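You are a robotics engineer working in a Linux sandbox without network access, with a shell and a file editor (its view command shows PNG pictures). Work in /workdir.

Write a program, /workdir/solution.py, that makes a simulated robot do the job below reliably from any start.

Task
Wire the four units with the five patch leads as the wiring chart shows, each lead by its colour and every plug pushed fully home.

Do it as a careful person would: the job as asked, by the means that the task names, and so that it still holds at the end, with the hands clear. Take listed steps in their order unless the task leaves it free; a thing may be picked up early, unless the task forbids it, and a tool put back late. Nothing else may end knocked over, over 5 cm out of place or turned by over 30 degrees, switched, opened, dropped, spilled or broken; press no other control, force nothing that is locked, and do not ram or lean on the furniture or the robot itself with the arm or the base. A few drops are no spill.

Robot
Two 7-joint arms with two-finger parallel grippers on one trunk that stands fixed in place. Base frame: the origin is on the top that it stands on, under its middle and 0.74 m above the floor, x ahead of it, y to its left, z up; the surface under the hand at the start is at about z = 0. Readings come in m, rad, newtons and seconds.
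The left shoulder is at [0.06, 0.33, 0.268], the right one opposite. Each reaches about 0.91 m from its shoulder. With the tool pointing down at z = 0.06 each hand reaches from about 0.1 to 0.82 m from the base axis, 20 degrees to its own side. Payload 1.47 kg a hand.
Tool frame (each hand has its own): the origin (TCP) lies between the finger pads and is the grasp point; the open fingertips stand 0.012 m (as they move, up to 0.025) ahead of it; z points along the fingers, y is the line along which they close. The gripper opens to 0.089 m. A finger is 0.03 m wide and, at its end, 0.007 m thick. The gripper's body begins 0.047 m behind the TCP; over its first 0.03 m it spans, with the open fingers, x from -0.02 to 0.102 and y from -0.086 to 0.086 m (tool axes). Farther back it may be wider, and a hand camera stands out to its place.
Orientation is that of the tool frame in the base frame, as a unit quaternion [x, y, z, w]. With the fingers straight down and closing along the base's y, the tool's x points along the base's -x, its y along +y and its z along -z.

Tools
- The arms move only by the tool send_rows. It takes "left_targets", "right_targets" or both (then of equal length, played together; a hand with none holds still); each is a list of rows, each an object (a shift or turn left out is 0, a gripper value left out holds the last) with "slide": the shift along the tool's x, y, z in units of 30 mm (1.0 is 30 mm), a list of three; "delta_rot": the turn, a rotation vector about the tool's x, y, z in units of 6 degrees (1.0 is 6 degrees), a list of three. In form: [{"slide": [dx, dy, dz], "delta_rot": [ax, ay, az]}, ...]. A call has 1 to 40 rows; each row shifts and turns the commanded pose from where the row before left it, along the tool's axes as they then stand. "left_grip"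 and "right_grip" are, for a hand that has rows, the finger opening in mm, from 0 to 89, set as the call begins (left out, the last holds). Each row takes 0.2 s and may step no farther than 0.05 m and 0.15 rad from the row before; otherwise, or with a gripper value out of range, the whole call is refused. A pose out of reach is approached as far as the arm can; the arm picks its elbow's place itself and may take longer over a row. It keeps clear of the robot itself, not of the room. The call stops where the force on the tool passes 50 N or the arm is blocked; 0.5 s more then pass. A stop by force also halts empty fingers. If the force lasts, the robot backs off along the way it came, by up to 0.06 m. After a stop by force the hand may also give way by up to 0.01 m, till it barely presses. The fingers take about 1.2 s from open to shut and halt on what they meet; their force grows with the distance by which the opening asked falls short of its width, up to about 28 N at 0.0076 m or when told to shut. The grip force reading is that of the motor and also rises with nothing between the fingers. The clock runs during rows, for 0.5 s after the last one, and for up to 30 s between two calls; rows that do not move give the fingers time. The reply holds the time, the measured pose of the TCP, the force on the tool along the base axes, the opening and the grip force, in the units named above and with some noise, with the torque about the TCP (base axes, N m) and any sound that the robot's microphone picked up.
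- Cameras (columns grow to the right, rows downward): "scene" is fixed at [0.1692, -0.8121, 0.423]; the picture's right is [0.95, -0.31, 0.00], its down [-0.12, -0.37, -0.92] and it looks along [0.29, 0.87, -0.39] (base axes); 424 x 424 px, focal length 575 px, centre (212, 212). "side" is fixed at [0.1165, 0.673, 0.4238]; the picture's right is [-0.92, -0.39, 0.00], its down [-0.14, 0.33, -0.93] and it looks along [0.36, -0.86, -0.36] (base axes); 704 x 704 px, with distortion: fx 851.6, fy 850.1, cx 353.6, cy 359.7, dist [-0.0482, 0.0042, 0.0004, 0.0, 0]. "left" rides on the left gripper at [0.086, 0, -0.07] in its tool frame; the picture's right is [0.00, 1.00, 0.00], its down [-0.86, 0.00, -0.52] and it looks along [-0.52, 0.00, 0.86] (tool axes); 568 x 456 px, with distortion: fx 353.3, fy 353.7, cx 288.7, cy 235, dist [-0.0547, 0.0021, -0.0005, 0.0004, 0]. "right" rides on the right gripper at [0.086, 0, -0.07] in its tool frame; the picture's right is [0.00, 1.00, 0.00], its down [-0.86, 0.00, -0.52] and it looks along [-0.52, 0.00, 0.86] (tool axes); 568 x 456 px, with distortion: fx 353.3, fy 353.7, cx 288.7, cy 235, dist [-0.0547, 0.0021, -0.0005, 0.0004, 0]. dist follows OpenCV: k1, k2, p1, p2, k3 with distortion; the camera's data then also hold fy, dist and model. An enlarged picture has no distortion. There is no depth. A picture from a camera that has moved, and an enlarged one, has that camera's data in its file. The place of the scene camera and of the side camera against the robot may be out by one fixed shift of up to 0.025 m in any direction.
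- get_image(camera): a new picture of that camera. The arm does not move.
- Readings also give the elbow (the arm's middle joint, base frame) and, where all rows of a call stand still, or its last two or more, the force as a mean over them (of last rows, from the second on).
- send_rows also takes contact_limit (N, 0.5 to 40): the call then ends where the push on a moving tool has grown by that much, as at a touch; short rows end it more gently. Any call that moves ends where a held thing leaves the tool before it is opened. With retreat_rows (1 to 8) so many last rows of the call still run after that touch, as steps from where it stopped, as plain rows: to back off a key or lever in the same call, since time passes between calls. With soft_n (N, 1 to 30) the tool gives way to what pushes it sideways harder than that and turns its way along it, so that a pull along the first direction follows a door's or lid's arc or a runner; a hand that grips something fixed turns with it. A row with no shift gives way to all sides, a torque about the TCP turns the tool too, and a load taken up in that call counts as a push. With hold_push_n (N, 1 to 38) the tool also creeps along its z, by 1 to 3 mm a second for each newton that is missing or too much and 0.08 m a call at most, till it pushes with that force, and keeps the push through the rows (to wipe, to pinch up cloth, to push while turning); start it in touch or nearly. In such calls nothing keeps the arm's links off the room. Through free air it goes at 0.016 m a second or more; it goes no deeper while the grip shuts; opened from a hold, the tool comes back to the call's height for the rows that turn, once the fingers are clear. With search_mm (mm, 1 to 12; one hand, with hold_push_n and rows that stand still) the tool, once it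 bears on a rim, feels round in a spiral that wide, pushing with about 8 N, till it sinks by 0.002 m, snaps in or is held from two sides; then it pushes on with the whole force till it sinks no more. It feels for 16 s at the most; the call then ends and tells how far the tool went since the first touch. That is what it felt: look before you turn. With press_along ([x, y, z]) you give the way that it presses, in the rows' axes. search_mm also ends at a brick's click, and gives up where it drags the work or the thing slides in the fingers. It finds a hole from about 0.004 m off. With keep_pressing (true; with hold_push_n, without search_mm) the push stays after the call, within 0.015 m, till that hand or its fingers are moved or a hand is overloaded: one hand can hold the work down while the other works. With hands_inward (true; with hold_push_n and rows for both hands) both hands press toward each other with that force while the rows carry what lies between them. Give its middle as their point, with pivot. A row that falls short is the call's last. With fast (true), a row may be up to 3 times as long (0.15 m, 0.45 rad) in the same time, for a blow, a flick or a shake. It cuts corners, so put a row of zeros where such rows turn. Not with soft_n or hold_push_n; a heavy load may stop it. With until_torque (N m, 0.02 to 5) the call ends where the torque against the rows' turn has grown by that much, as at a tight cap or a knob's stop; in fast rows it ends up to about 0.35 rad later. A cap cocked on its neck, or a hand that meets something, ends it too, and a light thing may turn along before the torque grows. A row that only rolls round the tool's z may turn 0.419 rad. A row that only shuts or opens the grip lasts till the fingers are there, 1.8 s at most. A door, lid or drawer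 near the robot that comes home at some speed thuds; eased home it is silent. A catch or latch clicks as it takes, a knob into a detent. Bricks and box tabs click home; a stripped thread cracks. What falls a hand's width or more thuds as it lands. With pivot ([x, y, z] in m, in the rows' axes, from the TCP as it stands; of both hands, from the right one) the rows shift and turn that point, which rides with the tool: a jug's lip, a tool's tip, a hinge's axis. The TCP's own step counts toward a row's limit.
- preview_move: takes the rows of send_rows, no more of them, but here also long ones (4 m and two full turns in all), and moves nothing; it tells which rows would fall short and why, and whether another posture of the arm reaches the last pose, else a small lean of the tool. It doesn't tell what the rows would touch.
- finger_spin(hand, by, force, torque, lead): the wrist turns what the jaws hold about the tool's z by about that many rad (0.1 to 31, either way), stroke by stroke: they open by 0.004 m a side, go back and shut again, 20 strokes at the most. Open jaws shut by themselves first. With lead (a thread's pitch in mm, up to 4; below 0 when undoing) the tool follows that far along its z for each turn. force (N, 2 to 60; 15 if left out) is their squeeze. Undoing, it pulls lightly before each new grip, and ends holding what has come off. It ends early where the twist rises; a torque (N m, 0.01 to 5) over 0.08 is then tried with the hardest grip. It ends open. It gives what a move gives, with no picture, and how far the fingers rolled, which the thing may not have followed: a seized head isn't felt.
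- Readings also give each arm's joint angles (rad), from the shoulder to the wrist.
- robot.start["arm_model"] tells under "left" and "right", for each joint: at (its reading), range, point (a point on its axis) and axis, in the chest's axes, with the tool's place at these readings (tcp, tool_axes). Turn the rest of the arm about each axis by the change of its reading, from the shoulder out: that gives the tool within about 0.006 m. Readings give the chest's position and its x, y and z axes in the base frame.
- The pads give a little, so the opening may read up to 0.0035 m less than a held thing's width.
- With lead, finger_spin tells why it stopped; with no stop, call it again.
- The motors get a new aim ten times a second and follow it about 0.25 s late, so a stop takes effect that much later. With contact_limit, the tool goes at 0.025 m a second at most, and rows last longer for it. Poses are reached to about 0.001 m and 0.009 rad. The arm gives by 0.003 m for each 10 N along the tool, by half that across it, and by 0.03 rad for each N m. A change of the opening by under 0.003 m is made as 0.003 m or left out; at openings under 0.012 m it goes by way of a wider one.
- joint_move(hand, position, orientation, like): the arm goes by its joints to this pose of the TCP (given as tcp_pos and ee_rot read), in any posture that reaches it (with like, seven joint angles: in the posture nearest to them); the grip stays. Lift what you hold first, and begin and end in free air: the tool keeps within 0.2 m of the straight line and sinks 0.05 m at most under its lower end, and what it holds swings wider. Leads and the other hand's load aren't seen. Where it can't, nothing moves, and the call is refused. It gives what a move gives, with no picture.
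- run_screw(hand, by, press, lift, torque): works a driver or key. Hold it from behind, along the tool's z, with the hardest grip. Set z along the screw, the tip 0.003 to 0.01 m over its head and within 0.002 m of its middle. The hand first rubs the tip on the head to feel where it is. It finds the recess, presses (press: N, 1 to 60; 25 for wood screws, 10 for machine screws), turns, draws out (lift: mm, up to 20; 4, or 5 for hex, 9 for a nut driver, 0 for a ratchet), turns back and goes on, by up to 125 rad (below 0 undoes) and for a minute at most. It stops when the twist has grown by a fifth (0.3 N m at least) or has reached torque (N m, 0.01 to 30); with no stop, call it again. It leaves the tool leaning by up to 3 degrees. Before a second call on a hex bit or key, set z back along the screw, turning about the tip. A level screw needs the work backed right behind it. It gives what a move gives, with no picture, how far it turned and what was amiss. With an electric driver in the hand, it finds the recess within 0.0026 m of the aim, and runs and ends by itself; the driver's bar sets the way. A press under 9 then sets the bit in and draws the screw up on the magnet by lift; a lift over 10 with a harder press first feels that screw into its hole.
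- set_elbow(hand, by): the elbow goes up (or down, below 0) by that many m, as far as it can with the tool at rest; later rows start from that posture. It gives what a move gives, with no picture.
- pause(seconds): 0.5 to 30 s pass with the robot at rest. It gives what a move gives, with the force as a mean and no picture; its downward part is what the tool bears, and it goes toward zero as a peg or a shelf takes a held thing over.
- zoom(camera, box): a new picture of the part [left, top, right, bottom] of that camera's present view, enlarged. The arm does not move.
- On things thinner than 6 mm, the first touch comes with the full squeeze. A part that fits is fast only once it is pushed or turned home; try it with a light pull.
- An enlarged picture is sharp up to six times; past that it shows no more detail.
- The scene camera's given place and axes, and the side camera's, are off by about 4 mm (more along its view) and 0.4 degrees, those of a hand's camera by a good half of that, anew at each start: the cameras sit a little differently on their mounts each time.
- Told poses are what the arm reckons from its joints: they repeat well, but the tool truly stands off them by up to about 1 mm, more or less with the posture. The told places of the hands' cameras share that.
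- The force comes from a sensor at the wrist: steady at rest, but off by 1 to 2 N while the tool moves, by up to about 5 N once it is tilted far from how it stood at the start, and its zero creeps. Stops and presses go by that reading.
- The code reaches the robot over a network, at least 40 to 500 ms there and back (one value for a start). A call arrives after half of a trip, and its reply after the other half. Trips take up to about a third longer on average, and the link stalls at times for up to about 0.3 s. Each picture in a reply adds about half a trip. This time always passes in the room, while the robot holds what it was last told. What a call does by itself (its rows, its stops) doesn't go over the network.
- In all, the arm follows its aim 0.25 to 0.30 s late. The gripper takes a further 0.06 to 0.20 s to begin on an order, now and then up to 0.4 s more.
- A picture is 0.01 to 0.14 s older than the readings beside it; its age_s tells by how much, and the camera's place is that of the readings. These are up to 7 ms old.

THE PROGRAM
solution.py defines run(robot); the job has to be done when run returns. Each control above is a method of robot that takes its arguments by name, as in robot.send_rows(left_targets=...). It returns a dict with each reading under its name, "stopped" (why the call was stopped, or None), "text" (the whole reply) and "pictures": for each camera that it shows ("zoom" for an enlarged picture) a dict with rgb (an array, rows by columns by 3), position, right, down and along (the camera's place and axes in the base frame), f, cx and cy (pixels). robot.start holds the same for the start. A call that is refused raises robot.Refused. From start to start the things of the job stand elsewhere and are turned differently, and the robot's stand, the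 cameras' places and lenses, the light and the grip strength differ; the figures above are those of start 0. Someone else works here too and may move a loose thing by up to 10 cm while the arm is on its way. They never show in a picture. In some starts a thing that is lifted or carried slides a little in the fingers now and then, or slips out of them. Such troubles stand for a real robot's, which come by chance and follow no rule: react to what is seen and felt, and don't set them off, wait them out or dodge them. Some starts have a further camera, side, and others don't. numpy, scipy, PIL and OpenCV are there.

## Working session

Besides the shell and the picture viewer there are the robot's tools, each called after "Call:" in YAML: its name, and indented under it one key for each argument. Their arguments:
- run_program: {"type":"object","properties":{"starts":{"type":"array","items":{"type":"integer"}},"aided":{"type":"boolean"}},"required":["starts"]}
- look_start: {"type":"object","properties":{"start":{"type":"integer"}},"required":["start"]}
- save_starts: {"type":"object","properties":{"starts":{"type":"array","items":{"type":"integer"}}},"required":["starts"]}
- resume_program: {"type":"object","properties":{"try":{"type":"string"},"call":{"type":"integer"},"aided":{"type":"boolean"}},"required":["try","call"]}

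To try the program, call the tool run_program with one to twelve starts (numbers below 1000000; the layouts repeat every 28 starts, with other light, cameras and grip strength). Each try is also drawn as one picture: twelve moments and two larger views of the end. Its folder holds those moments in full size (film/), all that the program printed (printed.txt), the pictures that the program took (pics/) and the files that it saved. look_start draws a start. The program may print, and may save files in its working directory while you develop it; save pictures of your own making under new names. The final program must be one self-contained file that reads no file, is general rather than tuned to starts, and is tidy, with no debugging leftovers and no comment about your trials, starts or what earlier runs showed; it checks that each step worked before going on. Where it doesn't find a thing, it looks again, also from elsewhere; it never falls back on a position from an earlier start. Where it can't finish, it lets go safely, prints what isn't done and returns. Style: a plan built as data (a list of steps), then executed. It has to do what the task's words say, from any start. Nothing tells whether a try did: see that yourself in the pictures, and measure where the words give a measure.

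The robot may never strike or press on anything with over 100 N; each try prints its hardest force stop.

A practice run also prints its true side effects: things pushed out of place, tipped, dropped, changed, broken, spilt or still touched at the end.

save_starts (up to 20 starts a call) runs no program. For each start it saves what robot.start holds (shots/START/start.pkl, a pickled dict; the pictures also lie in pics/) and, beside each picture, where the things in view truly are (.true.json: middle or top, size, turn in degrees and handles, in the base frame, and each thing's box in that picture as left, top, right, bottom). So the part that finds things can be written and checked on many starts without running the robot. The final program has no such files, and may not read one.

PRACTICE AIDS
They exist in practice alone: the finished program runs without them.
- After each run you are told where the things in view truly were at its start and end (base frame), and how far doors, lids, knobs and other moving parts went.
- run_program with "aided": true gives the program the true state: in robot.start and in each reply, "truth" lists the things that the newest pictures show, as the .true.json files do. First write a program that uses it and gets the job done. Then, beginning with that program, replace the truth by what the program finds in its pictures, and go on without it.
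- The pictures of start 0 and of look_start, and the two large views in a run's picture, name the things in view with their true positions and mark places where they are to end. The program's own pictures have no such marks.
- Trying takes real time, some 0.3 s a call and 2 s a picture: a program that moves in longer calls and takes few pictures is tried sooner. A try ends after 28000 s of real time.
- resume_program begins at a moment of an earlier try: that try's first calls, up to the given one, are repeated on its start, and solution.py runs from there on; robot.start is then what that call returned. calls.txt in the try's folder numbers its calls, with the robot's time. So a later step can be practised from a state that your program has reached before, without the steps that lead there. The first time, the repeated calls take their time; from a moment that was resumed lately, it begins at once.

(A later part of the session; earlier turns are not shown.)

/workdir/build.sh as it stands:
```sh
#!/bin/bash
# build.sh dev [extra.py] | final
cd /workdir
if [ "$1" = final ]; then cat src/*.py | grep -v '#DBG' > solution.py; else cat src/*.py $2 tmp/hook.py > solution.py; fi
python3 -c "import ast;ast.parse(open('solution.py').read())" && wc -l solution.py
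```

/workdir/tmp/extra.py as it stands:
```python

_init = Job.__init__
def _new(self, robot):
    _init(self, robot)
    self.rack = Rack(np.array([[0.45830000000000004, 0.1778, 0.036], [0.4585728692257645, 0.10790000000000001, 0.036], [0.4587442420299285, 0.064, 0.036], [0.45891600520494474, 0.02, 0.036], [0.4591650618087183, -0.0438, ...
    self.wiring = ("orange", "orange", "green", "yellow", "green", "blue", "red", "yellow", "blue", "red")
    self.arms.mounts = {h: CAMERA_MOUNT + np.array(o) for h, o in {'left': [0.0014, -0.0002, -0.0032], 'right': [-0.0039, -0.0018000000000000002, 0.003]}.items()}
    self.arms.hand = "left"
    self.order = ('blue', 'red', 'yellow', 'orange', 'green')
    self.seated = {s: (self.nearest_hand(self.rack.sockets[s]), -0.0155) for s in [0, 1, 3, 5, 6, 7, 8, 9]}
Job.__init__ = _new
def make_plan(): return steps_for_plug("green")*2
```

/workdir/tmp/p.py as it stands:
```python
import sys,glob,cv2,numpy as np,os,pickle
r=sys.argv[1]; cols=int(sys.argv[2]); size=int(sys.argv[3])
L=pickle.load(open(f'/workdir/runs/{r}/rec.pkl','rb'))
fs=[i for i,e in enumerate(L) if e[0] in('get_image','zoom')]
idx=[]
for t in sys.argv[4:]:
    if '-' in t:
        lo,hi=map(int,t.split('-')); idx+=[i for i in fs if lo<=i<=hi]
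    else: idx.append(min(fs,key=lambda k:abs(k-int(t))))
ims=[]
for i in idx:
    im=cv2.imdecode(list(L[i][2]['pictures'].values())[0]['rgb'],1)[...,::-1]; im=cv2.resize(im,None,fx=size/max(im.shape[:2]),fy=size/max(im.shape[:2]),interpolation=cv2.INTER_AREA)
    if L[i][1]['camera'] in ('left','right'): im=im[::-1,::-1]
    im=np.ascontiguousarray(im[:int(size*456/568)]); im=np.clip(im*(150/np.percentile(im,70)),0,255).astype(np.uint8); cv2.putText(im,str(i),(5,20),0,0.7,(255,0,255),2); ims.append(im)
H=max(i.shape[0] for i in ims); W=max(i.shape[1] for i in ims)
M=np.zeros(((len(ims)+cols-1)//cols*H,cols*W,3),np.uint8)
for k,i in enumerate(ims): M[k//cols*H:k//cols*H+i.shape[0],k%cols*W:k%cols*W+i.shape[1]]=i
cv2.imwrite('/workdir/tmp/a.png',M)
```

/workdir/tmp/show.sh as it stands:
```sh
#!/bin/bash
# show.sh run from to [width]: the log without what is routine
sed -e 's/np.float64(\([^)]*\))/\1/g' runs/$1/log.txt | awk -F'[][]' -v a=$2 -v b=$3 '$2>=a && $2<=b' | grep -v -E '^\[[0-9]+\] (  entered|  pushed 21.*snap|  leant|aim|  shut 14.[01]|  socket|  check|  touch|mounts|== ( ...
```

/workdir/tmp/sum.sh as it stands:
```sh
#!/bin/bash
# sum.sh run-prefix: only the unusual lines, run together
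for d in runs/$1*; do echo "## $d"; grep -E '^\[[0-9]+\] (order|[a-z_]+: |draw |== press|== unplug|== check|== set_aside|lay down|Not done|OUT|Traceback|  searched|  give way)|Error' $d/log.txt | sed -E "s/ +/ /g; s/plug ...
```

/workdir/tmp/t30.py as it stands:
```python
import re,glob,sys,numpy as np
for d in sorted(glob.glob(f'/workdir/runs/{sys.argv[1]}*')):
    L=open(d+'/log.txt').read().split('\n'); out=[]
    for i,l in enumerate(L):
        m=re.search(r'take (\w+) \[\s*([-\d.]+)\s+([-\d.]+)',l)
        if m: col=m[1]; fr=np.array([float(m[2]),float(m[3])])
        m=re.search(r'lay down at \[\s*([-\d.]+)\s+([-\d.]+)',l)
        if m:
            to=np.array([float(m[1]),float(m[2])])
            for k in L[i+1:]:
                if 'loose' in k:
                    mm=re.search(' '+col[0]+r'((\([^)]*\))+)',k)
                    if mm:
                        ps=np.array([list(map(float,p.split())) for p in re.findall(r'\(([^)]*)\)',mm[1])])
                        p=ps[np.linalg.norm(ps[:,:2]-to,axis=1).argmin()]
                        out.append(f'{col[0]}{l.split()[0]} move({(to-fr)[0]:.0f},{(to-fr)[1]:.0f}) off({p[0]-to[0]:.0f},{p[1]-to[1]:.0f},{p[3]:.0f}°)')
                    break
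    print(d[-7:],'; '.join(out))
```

Call:
resume_program:
  try: "019_start13"
  call: 284

```text
start 13: the program ran to its end; ended at 714 s after 91 calls; force stops 0; side effects: none; picture: runs/020_start13/film.png
truly, at the start (base frame, m): orange patch lead middle [0.317, 0.021, 0.003]; orange patch plug middle [0.402, 0.104, 0.007], turned -61.0 degrees; orange patch plug middle [0.433, 0.046, 0.007], turned -61.0 degrees; green patch lead middle [0.155, -0.125, 0.003]; green patch plug middle [0.25, -0.054, 0.007], turned -70.0 degrees; green patch plug middle [0.273, -0.116, 0.007], turned -70.0 degrees; yellow patch lead middle [0.212, 0.192, 0.003]; yellow patch plug middle [0.329, 0.214, 0.007], turned -96.0 degrees; yellow patch plug middle [0.322, 0.148, 0.007], turned -96.0 degrees; blue patch lead middle [0.314, -0.349, 0.003]; blue patch plug middle [0.404, -0.272, 0.007], turned -66.0 degrees; blue patch plug middle [0.431, -0.332, 0.007], turned -66.0 degrees; red patch lead middle [0.273, -0.031, 0.007]; red patch plug middle [0.391, -0.025, 0.007], turned -105.0 degrees; red patch plug middle [0.374, -0.089, 0.007], turned -105.0 degrees; small parts carton middle [0.575, 0.258, 0.045], turned -88.0 degrees
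truly, at the end (base frame, m): orange patch lead middle [0.338, 0.145, 0.018]; orange patch plug middle [0.45, 0.178, 0.036], turned -90.0 degrees; orange patch plug middle [0.45, 0.108, 0.036], turned -90.0 degrees; green patch lead middle [0.341, 0.016, 0.018]; green patch plug middle [0.45, 0.064, 0.036], turned -90.0 degrees; green patch plug middle [0.45, -0.044, 0.036], turned -90.0 degrees; yellow patch lead middle [0.35, -0.088, 0.02]; yellow patch plug middle [0.45, 0.02, 0.036], turned -90.0 degrees; yellow patch plug middle [0.45, -0.196, 0.036], turned -90.0 degrees; blue patch lead middle [0.342, -0.169, 0.018]; blue patch plug middle [0.45, -0.088, 0.036], turned -90.0 degrees; blue patch plug middle [0.45, -0.24, 0.036], turned -90.0 degrees; red patch lead middle [0.342, -0.209, 0.021]; red patch plug middle [0.45, -0.132, 0.036], turned -90.0 degrees; red patch plug middle [0.45, -0.284, 0.036], turned -90.0 degrees; brass thumb nut middle [0.297, 0.379, 0.009], turned -90.0 degrees
[89] == retire  1 706.2
[91] real 267 cpu 6 pictures 22
```

```bash
cd /workdir && tmp/show.sh 020_start13 0 100 150; python3 tmp/p.py 020_start13 4 400 16-40
```

```text
[0] == clear_place green 1 502.0
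[0] == plug_in green 1 502.0
[9] loose g(273 -136 7 20)(290 -120 7 -2)
[13] loose g(273 -137 6 19)(291 -119 7 -1)
[15] take green [ 290.6 -119.2    6.8] -1 pitch 4 again [ 0.5 -0.9 -0. ] 0.82
[15]   grasp [68.0, 17.5, 1.5] entry [0, 0]  cord 1 1.04 plain 5.10
[17]   shut 3.5 [-0.1  0.2  0.2]
[20] lay down at [ 220. -113.    7.] 0.020
[23] == plug_in green 2 548.7
[29] loose g(271 -137 6 17)(225 -107 6 0)
[31] take green [ 225.1 -107.4    5.7] 0 pitch 1 again [ 0.3  0.2 -0. ] 1.00
[51] == clear_place green 2 612.0
[51] == plug_in green 3 612.0
[55] loose g(284 -102 6 -67)
[59] take green [ 283.8 -101.6    6.3] -67 pitch -0 again [ 0.7  1.1 -0. ] 0.91
[59]   grasp [44.0, 17.5, 1.5] entry [0, 0]  cord 1 0.99 plain 1.90
[61]   shut 3.2 [-0.1  0.2 -0.1]
[64] lay down at [260. -53.   7.] 0.049
[67] == plug_in green 4 656.2
[71] loose g(261 -58 5 -18)
[73] take green [261.4 -57.6   5.2] -18 pitch -0 again [ 0.6 -0.8 -0. ] 0.96
[89] == retire  1 706.2
[91] real 267 cpu 6 pictures 22
```

View /workdir/tmp/a.png

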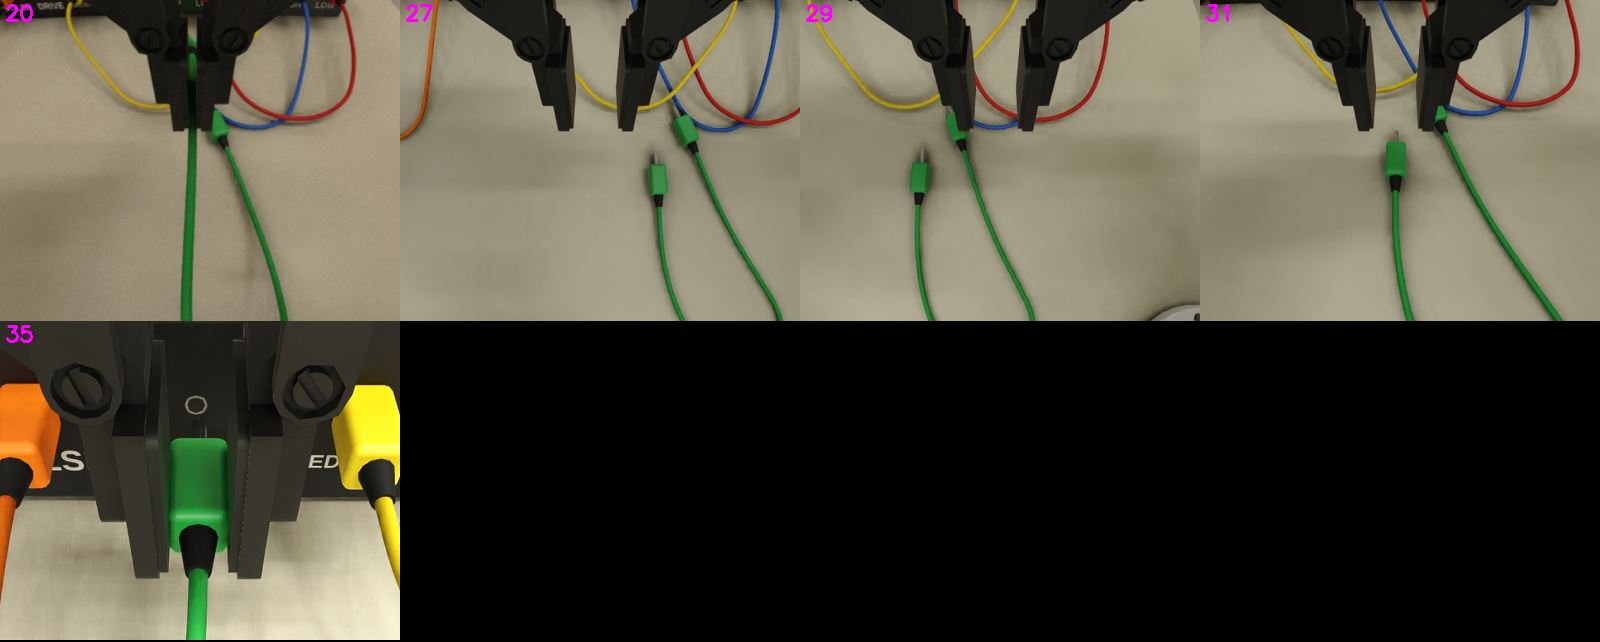

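```bash
cd /workdir && ./build.sh dev
```

```text
1691 solution.py
```

Call:
run_program:
  starts: [8,11,18,20,37,49,38,33,43,44,32,54]

```text
start 8: the program ran to its end; ended at 822 s after 434 calls; force stops 0; side effects: none; picture: runs/021_start8/film.png
truly, at the start (base frame, m): orange patch lead middle [0.299, 0.07, 0.003]; orange patch plug middle [0.417, 0.088, 0.007], turned -97.0 degrees; orange patch plug middle [0.408, 0.022, 0.007], turned -97.0 degrees; green patch lead middle [0.235, -0.222, 0.003]; green patch plug middle [0.325, -0.144, 0.007], turned -66.0 degrees; green patch plug middle [0.352, -0.204, 0.007], turned -66.0 degrees; yellow patch lead middle [0.267, 0.272, 0.003]; yellow patch plug middle [0.386, 0.27, 0.007], turned -107.0 degrees; yellow patch plug middle [0.366, 0.207, 0.007], turned -107.0 degrees; blue patch lead middle [0.222, -0.355, 0.003]; blue patch plug middle [0.314, -0.279, 0.007], turned -67.0 degrees; blue patch plug middle [0.34, -0.34, 0.007], turned -67.0 degrees; red patch lead middle [0.221, -0.023, 0.003]; red patch plug middle [0.339, -0.004, 0.007], turned -97.0 degrees; red patch plug middle [0.331, -0.069, 0.007], turned -97.0 degrees; small parts carton middle [0.575, 0.258, 0.045], turned -88.0 degrees
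truly, at the end (base frame, m): orange patch lead middle [0.338, 0.141, 0.018]; orange patch plug middle [0.45, 0.178, 0.036], turned -90.0 degrees; orange patch plug middle [0.45, 0.108, 0.036], turned -90.0 degrees; green patch lead middle [0.339, 0.01, 0.018]; green patch plug middle [0.45, 0.064, 0.036], turned -90.0 degrees; green patch plug middle [0.451, -0.044, 0.036], turned -90.0 degrees; yellow patch lead middle [0.369, -0.073, 0.05]; yellow patch plug middle [0.45, 0.02, 0.036], turned -90.0 degrees; yellow patch plug middle [0.45, -0.196, 0.036], turned -91.0 degrees; blue patch lead middle [0.342, -0.163, 0.018]; blue patch plug middle [0.451, -0.088, 0.036], turned -90.0 degrees; blue patch plug middle [0.451, -0.24, 0.036], turned -90.0 degrees; red patch lead middle [0.347, -0.196, 0.017]; red patch plug middle [0.45, -0.132, 0.036], turned -89.0 degrees; red patch plug middle [0.451, -0.284, 0.036], turned -90.0 degrees; white bleeder resistor middle [0.402, 0.368, 0.02], turned -90.0 degrees
[432] == retire  1 813.6
[434] real 1251 cpu 37 pictures 130

start 11: the program ran to its end; ended at 855 s after 388 calls; force stops 0; side effects: none; picture: runs/021_start11/film.png
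truly, at the start (base frame, m): orange patch lead middle [0.278, 0.049, 0.003]; orange patch plug middle [0.387, 0.096, 0.007], turned -83.0 degrees; orange patch plug middle [0.395, 0.031, 0.007], turned -83.0 degrees; green patch lead middle [0.312, -0.219, 0.003]; green patch plug middle [0.402, -0.142, 0.007], turned -65.0 degrees; green patch plug middle [0.429, -0.202, 0.007], turned -65.0 degrees; yellow patch lead middle [0.306, 0.214, 0.003]; yellow patch plug middle [0.403, 0.283, 0.007], turned -71.0 degrees; yellow patch plug middle [0.425, 0.22, 0.007], turned -71.0 degrees; blue patch lead middle [0.207, -0.18, 0.004]; blue patch plug middle [0.325, -0.162, 0.007], turned -97.0 degrees; blue patch plug middle [0.315, -0.228, 0.007], turned -97.0 degrees; red patch lead middle [0.235, -0.071, 0.003]; red patch plug middle [0.327, 0.004, 0.007], turned -67.0 degrees; red patch plug middle [0.353, -0.056, 0.007], turned -67.0 degrees; small parts carton middle [0.575, 0.258, 0.045], turned -88.0 degrees
truly, at the end (base frame, m): orange patch lead middle [0.338, 0.141, 0.018]; orange patch plug middle [0.45, 0.178, 0.036], turned -90.0 degrees; orange patch plug middle [0.45, 0.108, 0.036], turned -90.0 degrees; green patch lead middle [0.339, 0.004, 0.018]; green patch plug middle [0.45, 0.064, 0.036], turned -89.0 degrees; green patch plug middle [0.45, -0.044, 0.036], turned -90.0 degrees; yellow patch lead middle [0.349, -0.088, 0.023]; yellow patch plug middle [0.45, 0.02, 0.036], turned -90.0 degrees; yellow patch plug middle [0.451, -0.196, 0.036], turned -90.0 degrees; blue patch lead middle [0.359, -0.167, 0.019]; blue patch plug middle [0.451, -0.24, 0.036], turned -90.0 degrees; blue patch plug middle [0.45, -0.088, 0.036], turned -90.0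 degrees; red patch lead middle [0.342, -0.208, 0.018]; red patch plug middle [0.451, -0.132, 0.036], turned -90.0 degrees; red patch plug middle [0.451, -0.284, 0.036], turned -90.0 degrees; brass thumb nut middle [0.297, 0.379, 0.009], turned -90.0 degrees
[386] == retire  1 844.5
[388] real 1205 cpu 37 pictures 113

start 18: the program ran to its end; ended at 822 s after 449 calls; force stops 0; side effects: none; picture: runs/021_start18/film.png
truly, at the start (base frame, m): orange patch lead middle [0.278, 0.108, 0.003]; orange patch plug middle [0.395, 0.091, 0.007], turned -114.0 degrees; orange patch plug middle [0.368, 0.031, 0.007], turned -114.0 degrees; green patch lead middle [0.16, -0.07, 0.003]; green patch plug middle [0.273, -0.036, 0.007], turned -89.0 degrees; green patch plug middle [0.274, -0.102, 0.007], turned -89.0 degrees; yellow patch lead middle [0.281, 0.261, 0.003]; yellow patch plug middle [0.398, 0.242, 0.007], turned -116.0 degrees; yellow patch plug middle [0.37, 0.182, 0.007], turned -116.0 degrees; blue patch lead middle [0.263, -0.272, 0.003]; blue patch plug middle [0.377, -0.238, 0.007], turned -90.0 degrees; blue patch plug middle [0.377, -0.304, 0.007], turned -90.0 degrees; red patch lead middle [0.312, -0.149, 0.003]; red patch plug middle [0.414, -0.088, 0.007], turned -75.0 degrees; red patch plug middle [0.431, -0.152, 0.007], turned -75.0 degrees; wiring chart middle [0.643, -0.069, 0.148], turned -91.0 degrees
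truly, at the end (base frame, m): orange patch lead middle [0.338, 0.149, 0.018]; orange patch plug middle [0.45, 0.178, 0.036], turned -90.0 degrees; orange patch plug middle [0.45, 0.108, 0.036], turned -90.0 degrees; green patch lead middle [0.339, 0.013, 0.018]; green patch plug middle [0.45, 0.064, 0.036], turned -90.0 degrees; green patch plug middle [0.451, -0.044, 0.036], turned -90.0 degrees; yellow patch lead middle [0.35, -0.087, 0.018]; yellow patch plug middle [0.45, 0.02, 0.036], turned -89.0 degrees; yellow patch plug middle [0.45, -0.196, 0.036], turned -91.0 degrees; blue patch lead middle [0.342, -0.163, 0.019]; blue patch plug middle [0.451, -0.088, 0.036], turned -90.0 degrees; blue patch plug middle [0.451, -0.24, 0.036], turned -90.0 degrees; red patch lead middle [0.342, -0.207, 0.017]; red patch plug middle [0.451, -0.132, 0.036], turned -90.0 degrees; red patch plug middle [0.451, -0.284, 0.036], turned -90.0 degrees; brass thumb nut middle [0.297, 0.379, 0.009], turned -90.0 degrees
[447] == retire  1 814.3
[449] real 1231 cpu 51 pictures 136

start 20: the program ran to its end; ended at 1361 s after 672 calls; force stops 0; side effects: none; picture: runs/021_start20/film.png
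truly, at the start (base frame, m): orange patch lead middle [0.281, 0.079, 0.003]; orange patch plug middle [0.399, 0.087, 0.007], turned -103.0 degrees; orange patch plug middle [0.385, 0.022, 0.007], turned -103.0 degrees; green patch lead middle [0.197, -0.155, 0.003]; green patch plug middle [0.317, -0.134, 0.007], turned -93.0 degrees; green patch plug middle [0.304, -0.192, 0.007], turned -86.0 degrees; yellow patch lead middle [0.243, 0.183, 0.003]; yellow patch plug middle [0.358, 0.213, 0.007], turned -92.0 degrees; yellow patch plug middle [0.356, 0.147, 0.007], turned -92.0 degrees; blue patch lead middle [0.275, -0.246, 0.004]; blue patch plug middle [0.388, -0.272, 0.007], turned -119.0 degrees; blue patch plug middle [0.36, -0.331, 0.007], turned -118.0 degrees; red patch lead middle [0.327, -0.022, 0.003]; red patch plug middle [0.438, -0.064, 0.007], turned -127.0 degrees; red patch plug middle [0.399, -0.117, 0.007], turned -127.0 degrees; small parts carton middle [0.575, 0.258, 0.045], turned -88.0 degrees
truly, at the end (base frame, m): orange patch lead middle [0.338, 0.142, 0.018]; orange patch plug middle [0.45, 0.178, 0.036], turned -90.0 degrees; orange patch plug middle [0.45, 0.108, 0.036], turned -90.0 degrees; green patch lead middle [0.341, -0.001, 0.016]; green patch plug middle [0.45, 0.064, 0.036], turned -90.0 degrees; green patch plug middle [0.45, -0.044, 0.036], turned -90.0 degrees; yellow patch lead middle [0.35, -0.089, 0.019]; yellow patch plug middle [0.45, 0.02, 0.036], turned -90.0 degrees; yellow patch plug middle [0.451, -0.196, 0.036], turned -90.0 degrees; blue patch lead middle [0.419, -0.2, 0.036]; blue patch plug middle [0.45, -0.088, 0.036], turned -90.0 degrees; blue patch plug middle [0.448, -0.24, 0.036], turned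 -28.0 degrees; red patch lead middle [0.342, -0.21, 0.02]; red patch plug middle [0.45, -0.132, 0.036], turned -90.0 degrees; red patch plug middle [0.451, -0.284, 0.036], turned 123.0 degrees; brass thumb nut middle [0.297, 0.379, 0.009], turned -90.0 degrees
[669]   give way [1.7 0.7 0. ]
[672] real 1759 cpu 64 pictures 196

start 37: the program ran to its end; ended at 760 s after 406 calls; force stops 0; side effects: none; picture: runs/021_start37/film.png
truly, at the start (base frame, m): orange patch lead middle [0.285, 0.024, 0.003]; orange patch plug middle [0.368, 0.108, 0.007], turned -61.0 degrees; orange patch plug middle [0.401, 0.051, 0.007], turned -61.0 degrees; green patch lead middle [0.174, -0.08, 0.003]; green patch plug middle [0.285, -0.039, 0.007], turned -86.0 degrees; green patch plug middle [0.29, -0.105, 0.007], turned -86.0 degrees; yellow patch lead middle [0.273, 0.185, 0.003]; yellow patch plug middle [0.385, 0.225, 0.007], turned -86.0 degrees; yellow patch plug middle [0.389, 0.159, 0.007], turned -86.0 degrees; blue patch lead middle [0.222, -0.292, 0.003]; blue patch plug middle [0.33, -0.242, 0.007], turned -81.0 degrees; blue patch plug middle [0.34, -0.308, 0.007], turned -81.0 degrees; red patch lead middle [0.257, -0.115, 0.004]; red patch plug middle [0.356, -0.048, 0.007], turned -72.0 degrees; red patch plug middle [0.376, -0.111, 0.007], turned -73.0 degrees; small parts carton middle [0.575, 0.258, 0.045], turned -88.0 degrees
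truly, at the end (base frame, m): orange patch lead middle [0.338, 0.145, 0.018]; orange patch plug middle [0.45, 0.178, 0.036], turned -90.0 degrees; orange patch plug middle [0.45, 0.108, 0.036], turned -90.0 degrees; green patch lead middle [0.339, 0.012, 0.018]; green patch plug middle [0.45, 0.064, 0.036], turned -90.0 degrees; green patch plug middle [0.45, -0.044, 0.036], turned -90.0 degrees; yellow patch lead middle [0.35, -0.088, 0.018]; yellow patch plug middle [0.45, 0.02, 0.036], turned -90.0 degrees; yellow patch plug middle [0.451, -0.196, 0.036], turned -90.0 degrees; blue patch lead middle [0.342, -0.163, 0.019]; blue patch plug middle [0.451, -0.088, 0.036], turned -90.0 degrees; blue patch plug middle [0.451, -0.24, 0.036], turned -90.0 degrees; red patch lead middle [0.342, -0.207, 0.017]; red patch plug middle [0.45, -0.132, 0.036], turned -90.0 degrees; red patch plug middle [0.45, -0.284, 0.036], turned -90.0 degrees; brass thumb nut middle [0.297, 0.379, 0.009], turned -90.0 degrees
[404] == retire  1 751.5
[406] real 1175 cpu 42 pictures 121

start 49: the program ran to its end; ended at 1007 s after 479 calls; force stops 0; side effects: none; picture: runs/021_start49/film.png
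truly, at the start (base frame, m): orange patch lead middle [0.313, 0.074, 0.003]; orange patch plug middle [0.429, 0.1, 0.007], turned -94.0 degrees; orange patch plug middle [0.425, 0.034, 0.007], turned -94.0 degrees; green patch lead middle [0.205, -0.128, 0.004]; green patch plug middle [0.299, -0.056, 0.007], turned -69.0 degrees; green patch plug middle [0.324, -0.118, 0.007], turned -69.0 degrees; yellow patch lead middle [0.271, 0.208, 0.003]; yellow patch plug middle [0.377, 0.263, 0.007], turned -79.0 degrees; yellow patch plug middle [0.39, 0.199, 0.007], turned -79.0 degrees; blue patch lead middle [0.319, -0.255, 0.003]; blue patch plug middle [0.43, -0.214, 0.007], turned -86.0 degrees; blue patch plug middle [0.435, -0.28, 0.007], turned -86.0 degrees; red patch lead middle [0.281, -0.07, 0.003]; red patch plug middle [0.396, -0.039, 0.007], turned -91.0 degrees; red patch plug middle [0.394, -0.105, 0.007], turned -91.0 degrees; small parts carton middle [0.575, 0.258, 0.045], turned -88.0 degrees
truly, at the end (base frame, m): orange patch lead middle [0.338, 0.14, 0.018]; orange patch plug middle [0.45, 0.178, 0.036], turned -90.0 degrees; orange patch plug middle [0.45, 0.108, 0.036], turned -90.0 degrees; green patch lead middle [0.341, 0.002, 0.027]; green patch plug middle [0.451, -0.044, 0.036], turned 90.0 degrees; green patch plug middle [0.45, 0.064, 0.036], turned -90.0 degrees; yellow patch lead middle [0.35, -0.086, 0.019]; yellow patch plug middle [0.45, 0.02, 0.036], turned -90.0 degrees; yellow patch plug middle [0.451, -0.196, 0.036], turned -90.0 degrees; blue patch lead middle [0.342, -0.165, 0.019]; blue patch plug middle [0.451, -0.088, 0.036], turned -90.0 degrees; blue patch plug middle [0.451, -0.24, 0.036], turned -90.0 degrees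; red patch lead middle [0.342, -0.206, 0.017]; red patch plug middle [0.451, -0.132, 0.036], turned -90.0 degrees; red patch plug middle [0.451, -0.284, 0.036], turned -90.0 degrees; brass thumb nut middle [0.297, 0.379, 0.009], turned -90.0 degrees
[477] == retire  1 998.2
[479] real 1404 cpu 59 pictures 145

start 38: the program ran to its end; ended at 759 s after 405 calls; force stops 0; side effects: none; picture: runs/021_start38/film.png
truly, at the start (base frame, m): orange patch lead middle [0.308, 0.107, 0.006]; orange patch plug middle [0.429, 0.108, 0.007], turned -113.0 degrees; orange patch plug middle [0.403, 0.047, 0.007], turned -112.0 degrees; green patch lead middle [0.225, -0.166, 0.003]; green patch plug middle [0.343, -0.153, 0.007], turned -100.0 degrees; green patch plug middle [0.332, -0.218, 0.007], turned -100.0 degrees; yellow patch lead middle [0.221, 0.052, 0.004]; yellow patch plug middle [0.307, 0.135, 0.007], turned -63.0 degrees; yellow patch plug middle [0.338, 0.076, 0.007], turned -63.0 degrees; blue patch lead middle [0.322, -0.269, 0.003]; blue patch plug middle [0.412, -0.187, 0.007], turned -69.0 degrees; blue patch plug middle [0.435, -0.249, 0.007], turned -69.0 degrees; red patch lead middle [0.254, 0.009, 0.004]; red patch plug middle [0.37, -0.019, 0.007], turned -118.0 degrees; red patch plug middle [0.338, -0.076, 0.007], turned -121.0 degrees; small parts carton middle [0.575, 0.258, 0.045], turned -88.0 degrees
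truly, at the end (base frame, m): orange patch lead middle [0.341, 0.131, 0.02]; orange patch plug middle [0.45, 0.178, 0.036], turned -90.0 degrees; orange patch plug middle [0.45, 0.108, 0.036], turned -90.0 degrees; green patch lead middle [0.339, 0.011, 0.018]; green patch plug middle [0.45, 0.064, 0.036], turned -90.0 degrees; green patch plug middle [0.45, -0.044, 0.036], turned -90.0 degrees; yellow patch lead middle [0.35, -0.088, 0.019]; yellow patch plug middle [0.45, 0.02, 0.036], turned -91.0 degrees; yellow patch plug middle [0.45, -0.196, 0.036], turned -90.0 degrees; blue patch lead middle [0.343, -0.171, 0.017]; blue patch plug middle [0.451, -0.088, 0.036], turned -90.0 degrees; blue patch plug middle [0.45, -0.24, 0.036], turned -90.0 degrees; red patch lead middle [0.342, -0.204, 0.019]; red patch plug middle [0.45, -0.132, 0.036], turned -90.0 degrees; red patch plug middle [0.45, -0.284, 0.036], turned -90.0 degrees; brass thumb nut middle [0.297, 0.379, 0.009], turned -90.0 degrees
[403] == retire  1 750.1
[405] real 1182 cpu 50 pictures 120

start 33: the program ran to its end; ended at 848 s after 395 calls; force stops 0; side effects: none; picture: runs/021_start33/film.png
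truly, at the start (base frame, m): orange patch lead middle [0.278, 0.092, 0.003]; orange patch plug middle [0.396, 0.106, 0.007], turned -99.0 degrees; orange patch plug middle [0.385, 0.041, 0.007], turned -99.0 degrees; green patch lead middle [0.175, -0.089, 0.003]; green patch plug middle [0.291, -0.059, 0.007], turned -92.0 degrees; green patch plug middle [0.289, -0.125, 0.007], turned -92.0 degrees; yellow patch lead middle [0.264, 0.219, 0.003]; yellow patch plug middle [0.383, 0.21, 0.007], turned -110.0 degrees; yellow patch plug middle [0.36, 0.148, 0.007], turned -110.0 degrees; blue patch lead middle [0.305, -0.288, 0.003]; blue patch plug middle [0.423, -0.306, 0.007], turned -115.0 degrees; blue patch plug middle [0.395, -0.366, 0.007], turned -115.0 degrees; red patch lead middle [0.298, -0.142, 0.003]; red patch plug middle [0.395, -0.074, 0.007], turned -71.0 degrees; red patch plug middle [0.416, -0.136, 0.007], turned -71.0 degrees; small parts carton middle [0.575, 0.258, 0.045], turned -88.0 degrees
truly, at the end (base frame, m): orange patch lead middle [0.339, 0.153, 0.018]; orange patch plug middle [0.45, 0.178, 0.036], turned -90.0 degrees; orange patch plug middle [0.45, 0.108, 0.036], turned -90.0 degrees; green patch lead middle [0.339, 0.012, 0.018]; green patch plug middle [0.45, 0.064, 0.036], turned -90.0 degrees; green patch plug middle [0.45, -0.044, 0.036], turned -90.0 degrees; yellow patch lead middle [0.352, -0.085, 0.019]; yellow patch plug middle [0.45, 0.02, 0.036], turned -90.0 degrees; yellow patch plug middle [0.45, -0.196, 0.036], turned -90.0 degrees; blue patch lead middle [0.342, -0.163, 0.019]; blue patch plug middle [0.451, -0.088, 0.036], turned -90.0 degrees; blue patch plug middle [0.451, -0.24, 0.036], turned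 -90.0 degrees; red patch lead middle [0.343, -0.202, 0.016]; red patch plug middle [0.451, -0.132, 0.036], turned -90.0 degrees; red patch plug middle [0.451, -0.284, 0.036], turned -90.0 degrees; brass thumb nut middle [0.297, 0.379, 0.009], turned -90.0 degrees
[393] == retire  1 838.5
[395] real 1239 cpu 39 pictures 117

start 43: the program ran to its end; ended at 911 s after 432 calls; force stops 0; side effects: none; picture: runs/021_start43/film.png
truly, at the start (base frame, m): orange patch lead middle [0.321, -0.02, 0.004]; orange patch plug middle [0.423, 0.014, 0.007], turned -89.0 degrees; orange patch plug middle [0.424, -0.052, 0.007], turned -89.0 degrees; green patch lead middle [0.156, -0.082, 0.003]; green patch plug middle [0.272, -0.055, 0.007], turned -93.0 degrees; green patch plug middle [0.269, -0.121, 0.007], turned -93.0 degrees; yellow patch lead middle [0.306, 0.259, 0.003]; yellow patch plug middle [0.425, 0.26, 0.007], turned -105.0 degrees; yellow patch plug middle [0.407, 0.197, 0.007], turned -105.0 degrees; blue patch lead middle [0.224, -0.265, 0.003]; blue patch plug middle [0.343, -0.273, 0.007], turned -110.0 degrees; blue patch plug middle [0.32, -0.335, 0.007], turned -110.0 degrees; red patch lead middle [0.221, 0.029, 0.003]; red patch plug middle [0.334, 0.067, 0.007], turned -88.0 degrees; red patch plug middle [0.337, 0.001, 0.007], turned -88.0 degrees; wiring chart middle [0.647, -0.056, 0.148], turned -90.0 degrees
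truly, at the end (base frame, m): orange patch lead middle [0.347, 0.137, 0.017]; orange patch plug middle [0.45, 0.178, 0.036], turned -90.0 degrees; orange patch plug middle [0.45, 0.108, 0.036], turned -90.0 degrees; green patch lead middle [0.339, 0.012, 0.018]; green patch plug middle [0.45, 0.064, 0.036], turned -90.0 degrees; green patch plug middle [0.451, -0.044, 0.036], turned -90.0 degrees; yellow patch lead middle [0.35, -0.088, 0.02]; yellow patch plug middle [0.45, 0.02, 0.036], turned -90.0 degrees; yellow patch plug middle [0.451, -0.196, 0.036], turned -90.0 degrees; blue patch lead middle [0.342, -0.164, 0.017]; blue patch plug middle [0.45, -0.088, 0.036], turned -90.0 degrees; blue patch plug middle [0.451, -0.24, 0.036], turned -90.0 degrees; red patch lead middle [0.342, -0.209, 0.019]; red patch plug middle [0.451, -0.132, 0.036], turned -90.0 degrees; red patch plug middle [0.451, -0.284, 0.036], turned -90.0 degrees; brass thumb nut middle [0.297, 0.379, 0.009], turned -90.0 degrees
[430] == retire  1 902.9
[432] real 1300 cpu 44 pictures 131

start 44: the program ran to its end; ended at 822 s after 414 calls; force stops 0; side effects: none; picture: runs/021_start44/film.png
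truly, at the start (base frame, m): orange patch lead middle [0.298, 0.095, 0.003]; orange patch plug middle [0.415, 0.115, 0.007], turned -96.0 degrees; orange patch plug middle [0.408, 0.049, 0.007], turned -96.0 degrees; green patch lead middle [0.205, -0.125, 0.004]; green patch plug middle [0.322, -0.102, 0.007], turned -95.0 degrees; green patch plug middle [0.316, -0.167, 0.007], turned -95.0 degrees; yellow patch lead middle [0.29, 0.265, 0.003]; yellow patch plug middle [0.409, 0.262, 0.007], turned -107.0 degrees; yellow patch plug middle [0.389, 0.199, 0.007], turned -107.0 degrees; blue patch lead middle [0.263, -0.361, 0.003]; blue patch plug middle [0.36, -0.292, 0.007], turned -71.0 degrees; blue patch plug middle [0.382, -0.355, 0.007], turned -71.0 degrees; red patch lead middle [0.272, -0.097, 0.003]; red patch plug middle [0.373, -0.035, 0.007], turned -75.0 degrees; red patch plug middle [0.391, -0.099, 0.007], turned -75.0 degrees; wiring chart middle [0.647, -0.05, 0.148], turned -90.0 degrees
truly, at the end (base frame, m): orange patch lead middle [0.338, 0.142, 0.018]; orange patch plug middle [0.45, 0.178, 0.036], turned -90.0 degrees; orange patch plug middle [0.45, 0.108, 0.036], turned -90.0 degrees; green patch lead middle [0.339, 0.011, 0.018]; green patch plug middle [0.45, 0.064, 0.036], turned -90.0 degrees; green patch plug middle [0.45, -0.044, 0.036], turned -90.0 degrees; yellow patch lead middle [0.35, -0.087, 0.02]; yellow patch plug middle [0.45, 0.02, 0.036], turned -90.0 degrees; yellow patch plug middle [0.451, -0.196, 0.036], turned -90.0 degrees; blue patch lead middle [0.342, -0.163, 0.019]; blue patch plug middle [0.45, -0.088, 0.036], turned -90.0 degrees; blue patch plug middle [0.451, -0.24, 0.036], turned -90.0 degrees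; red patch lead middle [0.342, -0.206, 0.017]; red patch plug middle [0.45, -0.132, 0.036], turned -90.0 degrees; red patch plug middle [0.451, -0.284, 0.036], turned -90.0 degrees; brass thumb nut middle [0.297, 0.379, 0.009], turned -90.0 degrees
[412] == retire  1 813.7
[414] real 1239 cpu 38 pictures 121

start 32: the program ran to its end; ended at 880 s after 392 calls; force stops 0; side effects: none; picture: runs/021_start32/film.png
truly, at the start (base frame, m): orange patch lead middle [0.292, 0.082, 0.003]; orange patch plug middle [0.41, 0.083, 0.007], turned -106.0 degrees; orange patch plug middle [0.392, 0.019, 0.007], turned -106.0 degrees; green patch lead middle [0.234, -0.195, 0.003]; green patch plug middle [0.341, -0.145, 0.007], turned -81.0 degrees; green patch plug middle [0.351, -0.21, 0.007], turned -81.0 degrees; yellow patch lead middle [0.261, 0.23, 0.003]; yellow patch plug middle [0.374, 0.193, 0.007], turned -124.0 degrees; yellow patch plug middle [0.337, 0.138, 0.007], turned -124.0 degrees; blue patch lead middle [0.288, -0.345, 0.003]; blue patch plug middle [0.378, -0.267, 0.007], turned -65.0 degrees; blue patch plug middle [0.406, -0.327, 0.007], turned -65.0 degrees; red patch lead middle [0.32, -0.07, 0.003]; red patch plug middle [0.435, -0.038, 0.007], turned -90.0 degrees; red patch plug middle [0.434, -0.104, 0.007], turned -90.0 degrees; wiring chart middle [0.647, -0.05, 0.148], turned -90.0 degrees
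truly, at the end (base frame, m): orange patch lead middle [0.338, 0.141, 0.018]; orange patch plug middle [0.45, 0.178, 0.036], turned -90.0 degrees; orange patch plug middle [0.45, 0.108, 0.036], turned -90.0 degrees; green patch lead middle [0.339, 0.011, 0.018]; green patch plug middle [0.45, 0.064, 0.036], turned -90.0 degrees; green patch plug middle [0.45, -0.044, 0.036], turned -90.0 degrees; yellow patch lead middle [0.35, -0.086, 0.02]; yellow patch plug middle [0.45, 0.02, 0.036], turned -90.0 degrees; yellow patch plug middle [0.45, -0.196, 0.036], turned -90.0 degrees; blue patch lead middle [0.342, -0.163, 0.019]; blue patch plug middle [0.45, -0.088, 0.036], turned -90.0 degrees; blue patch plug middle [0.451, -0.24, 0.036], turned -90.0 degrees; red patch lead middle [0.342, -0.207, 0.017]; red patch plug middle [0.45, -0.132, 0.036], turned -90.0 degrees; red patch plug middle [0.451, -0.284, 0.036], turned -90.0 degrees; brass thumb nut middle [0.297, 0.379, 0.009], turned -90.0 degrees
[390] == retire  1 870.9
[392] real 1216 cpu 41 pictures 117

start 54: the program ran to its end; ended at 913 s after 442 calls; force stops 0; side effects: none; picture: runs/021_start54/film.png
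truly, at the start (base frame, m): orange patch lead middle [0.299, 0.049, 0.003]; orange patch plug middle [0.405, 0.089, 0.007], turned -77.0 degrees; orange patch plug middle [0.419, 0.025, 0.007], turned -78.0 degrees; green patch lead middle [0.261, -0.121, 0.003]; green patch plug middle [0.38, -0.118, 0.007], turned -104.0 degrees; green patch plug middle [0.362, -0.182, 0.007], turned -105.0 degrees; yellow patch lead middle [0.319, 0.167, 0.003]; yellow patch plug middle [0.411, 0.242, 0.007], turned -67.0 degrees; yellow patch plug middle [0.437, 0.182, 0.007], turned -67.0 degrees; blue patch lead middle [0.265, -0.259, 0.003]; blue patch plug middle [0.379, -0.225, 0.007], turned -90.0 degrees; blue patch plug middle [0.379, -0.291, 0.007], turned -90.0 degrees; red patch lead middle [0.25, -0.051, 0.004]; red patch plug middle [0.344, 0.01, 0.007], turned -71.0 degrees; red patch plug middle [0.363, -0.016, 0.007], turned -61.0 degrees; small parts carton middle [0.575, 0.258, 0.045], turned -88.0 degrees
truly, at the end (base frame, m): orange patch lead middle [0.34, 0.159, 0.018]; orange patch plug middle [0.45, 0.178, 0.036], turned -90.0 degrees; orange patch plug middle [0.45, 0.108, 0.036], turned -90.0 degrees; green patch lead middle [0.339, 0.011, 0.018]; green patch plug middle [0.45, 0.064, 0.036], turned -90.0 degrees; green patch plug middle [0.45, -0.044, 0.036], turned -90.0 degrees; yellow patch lead middle [0.349, -0.087, 0.022]; yellow patch plug middle [0.45, 0.02, 0.036], turned -90.0 degrees; yellow patch plug middle [0.45, -0.196, 0.036], turned -90.0 degrees; blue patch lead middle [0.342, -0.163, 0.018]; blue patch plug middle [0.45, -0.088, 0.036], turned -90.0 degrees; blue patch plug middle [0.451, -0.24, 0.036], turned -90.0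 degrees; red patch lead middle [0.342, -0.209, 0.019]; red patch plug middle [0.451, -0.132, 0.036], turned -90.0 degrees; red patch plug middle [0.45, -0.284, 0.036], turned -90.0 degrees; brass thumb nut middle [0.297, 0.379, 0.009], turned -90.0 degrees
[440] == retire  1 903.9
[442] real 1277 cpu 47 pictures 132
```

```bash
cd /workdir; cp -r src tmp/src_v5; tmp/sum.sh 021 70; python3 tmp/t30.py 021 | cut -c1-330
```

```text
## runs/021_start11
[39] order orange green blue red yellow 6.0 over ['yo', 'bg']; [98] ASIDE r<g; [111] lay [260,-44] 0.000; [158] searched 11.1; [181] draw blue; [301] lay [230,-34] 0.065; [332] searched 10.6; [365] == check 1 815.3; 
## runs/021_start18
[39] order red yellow orange green blue 2.6 over []; [44] ASIDE b<r; [57] lay [ 280,-274] 0.034; [64] ASIDE b<r; [77] lay [ 280,-274] 0.034; [97] lay [ 280,-274] 0.066; [117] lay [ 280,-274] 0.076; [179] lay [220,-54] 0.157; [298] fingers meet something at green plug; [298] give way [3.3 0.3 0,]; [311] lay [250,-54] 0.042; [353] lay [310,-24] 0.385; [356] green plug has shifted too far in fingers; [426] == check 1 792.8; 
## runs/021_start20
[39] order orange green red yellow blue 6.6 over ['gb', 'bg']; [43] ASIDE y<o; [56] lay [249,187] 0.000; [117] ASIDE r<g; [131] lay [269,67] 0.000; [176] lay [339,-13] 0.310; [179] green plug is not seen in fingers; [207] ASIDE b<r; [220] lay [ 290,-283] 0.000; [238] lay [ 210,-214] 10.135; [308] ASIDE b<y; [318] draw blue; [345] lay [219,-24] 0.122; [367] searched 10.3; [410] draw blue; [476] lay [229,-83] 0.014; [490] fingers shut to 17.9 mm at blue plug; [502] fingers shut to 18.5 mm at blue plug; [514] fingers shut to 18.5 mm at blue plug; [542] fingers shut to 14.4 mm at blue plug; [554] fingers meet something at blue plug; [588] lay [229,-83] 0.014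; [591] == check 1 1224.0; [648] == check 2 1325.2; [669] give way [1.7 0.7 0,]; 
## runs/021_start32
[39] order orange green red yellow blue 4.7 over []; [43] ASIDE y<o; [57] lay [230,176] 0.000; [116] ASIDE r<g; [129] lay [370,-74] 0.000; [187] ASIDE b<r; [200] lay [ 320,-304] 0.000; [274] lay [230,-54] 0.016; [369] == check 1 840.1; 
## runs/021_start33
[39] order orange green red yellow blue 2.6 over ['gr']; [43] ASIDE y<o; [56] lay [280,196] 0.000; [155] searched 10.7; [171] ASIDE b<r; [184] lay [ 361,-314] 0.000; [252] lay [231,-54] 0.019; [301] lay [331,16] 0.364; [304] yellow plug has shifted too far in fingers; [372] == check 1 810.2; 
## runs/021_start37
[39] order red yellow orange green blue 2.4 over ['rg']; [44] ASIDE b<r; [57] lay [ 290,-284] 0.052; [77] searched 10.7; [120] ASIDE g<y; [133] lay [ 270,-124] 0.000; [151] lay [220,-74] 0.178; [312] lay [310,-14] 0.337; [315] green plug has shifted too far in fingers; [371] searched 10.2; [383] == check 1 730.0; 
## runs/021_start38
[39] order blue red yellow orange green 10.8 over ['ry', 'oy', 'yr', '; [44] ASIDE g<b; [57] lay [ 240,-174] 0.000; [64] ASIDE g<b; [77] lay [ 270,-104] 0.000; [189] ASIDE o<y; [202] lay [400,66] 0.010; [300] lead caught on something; [302] give way [-4.2 -7.7 -0,]; [382] == check 1 727.8; 
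## runs/021_start43
[39] order orange blue red yellow green 4.1 over ['or', 'go']; [43] ASIDE y<o; [56] lay [401,216] 0.000; [76] lay [341,176] 0.018; [79] orange plug has shifted too far in fingers; [93] searched 10.6; [242] lay [231,-14] 0.140; [269] lead caught on something; [293] lay [231,166] 0.139; [311] lay [231,-14] 0.140; [408] == check 1 874.8; 
## runs/021_start44
[39] order orange green red yellow blue 3.8 over ['gr']; [56] searched 9.8; [86] searched 8.0; [100] ASIDE r<g; [113] lay [281,-54] 0.000; [133] searched 9.0; [149] ASIDE r<g; [162] lay [231,-74] 0.000; [183] lay [341,-44] 0.012; [186] green plug has shifted too far in fingers; [225] searched 9.7; [278] lay [231,-44] 0.023; [391] == check 1 789.8; 
## runs/021_start49
[39] order red orange green yellow blue 5.7 over ['gr']; [44] ASIDE b<r; [57] lay [ 240,-194] 0.042; [64] ASIDE b<r; [78] lay [ 230,-214] 0.000; [99] lay [ 330,-324] 0.000; [134] ASIDE g<r; [143] set_aside: fingers meet something at green plug; [144] ASIDE g<r; [154] draw green; [176] set_aside: fingers meet something at green plug; [190] lay [ 260,-154] 0.000; [283] lay [ 200,-164] 0.033; [352] lay [230,-54] 0.016; [456] == check 1 972.1; 
## runs/021_start54
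[39] order orange green blue red yellow 7.1 over ['rg']; [43] ASIDE y<o; [56] lay [220,166] 0.000; [122] ASIDE r<g; [135] lay [290,76] 0.000; [142] ASIDE r<g; [155] lay [250,-34] 0.000; [199] lay [220,-14] 0.000; [245] searched 10.0; [296] lay [ 249,-204] 0.102; [367] lay [230,-54] 0.012; [408] searched 10.4; [419] == check 1 877.4; 
## runs/021_start8
[39] order orange green red yellow blue 2.0 over []; [95] ASIDE r<g; [108] lay [280,76] 0.040; [178] lay [ 240,-194] 0.051; [246] lay [230,-54] 0.018; [267] searched 11.4; [317] lead caught on something; [317] give way [-3,0.6 -0,]; [320] give way [-0.3 -1.8 -0,]; [374] == check 1 735.7; [395] == press_home 1 759.2; [411] == check 2 789.5; 
start11 r[111] move(-63,-46) off(9,6,10°); y[301] move(-192,-252) off(0,0,-0°)
start18 b[57] move(-94,-36) off(18,18,15°); b[77] move(-19,-18) off(17,16,10°); b[97] move(-17,-16) off(15,9,2°); b[117] move(-16,-9) off(0,0,-0°); y[179] move(-147,-238) off(0,0,-0°); g[311] move(-51,19) off(2,0,2°); g[353] move(36,94) off(12,-12,-32°)
start20 y[56] move(-103,40) off(6,-6,-10°); r[131] move(-166,128) off(4,3,21°); g[176] move(9,176) off(-27,-3,0°); b[220] move(8,-110) off(-4,0,-49°); r[238] move(-122,-159) off(0,0,-0°); y[345] move(-36,-206) off(0,0,-0°); b[476] move(79,145) off(4,-8,-39°); b[588] move(138,30) off(-47,-2,64°)
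start32 y[57] move(-104,36) off(11,-10,-26°); r[129] move(-61,-36) off(-1,-1,-1°); b[200] move(-55,-35) off(4,1,11°); y[274] move(-6,-228) off(0,0,-0°)
start33 y[56] move(-78,47) off(5,-5,-13°); b[184] move(-59,-8) off(1,-2,1°); y[252] move(-55,-238) off(0,0,-0°); y[301] move(-4,-110) off(2,0,36°)
start37 b[57] move(-36,-41) off(1,0,-1°); g[133] move(-31,2) off(0,0,-1°); y[151] move(-165,-233) off(0,0,-0°); g[312] move(24,101) off(12,-13,-48°)
start38 g[57] move(-90,44) off(8,-7,-10°); g[77] move(-25,45) off(1,-1,0°); o[202] move(-18,45) off(0,-1,1°)
start43 y[56] move(-4,18) off(0,1,-1°); o[76] move(-80,161) off(3,1,32°); y[242] move(-170,-230) off(0,0,-0°); y[293] move(-74,10) off(2,1,6°); y[311] move(3,-20) off(0,1,-6°)
start44 r[113] move(-90,-16) off(3,4,11°); r[162] move(-63,-36) off(12,11,5°); g[183] move(31,97) off(7,-5,-38°); y[278] move(-155,-245) off(0,0,-0°)
start49 b[57] move(-186,20) off(37,8,40°); b[78] move(-48,-29) off(6,4,16°); b[99] move(5,-54) off(-2,0,3°); g[190] move(-49,4) off(-3,-10,-14°); g[283] move(-84,-1) off(5,-19,-18°); y[352] move(-156,-251) off(0,0,-0°)
start54 y[56] move(-212,-13) off(10,-9,-26°); r[135] move(-50,69) off(2,0,12°); r[155] move(-85,-25) off(1,0,-8°); r[199] move(-58,-0) off(17,-10,-6°); r[296] move(10,-180) off(0,0,-0°); y[367] move(-1,-211) off(0,0,-0°)
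_start8 r[108] move(-55,79) off(3,2,18°); r[178] move(-87,-128) off(0,0,-0°); y[246] move(-133,-262) off(0,0,-0°)
```

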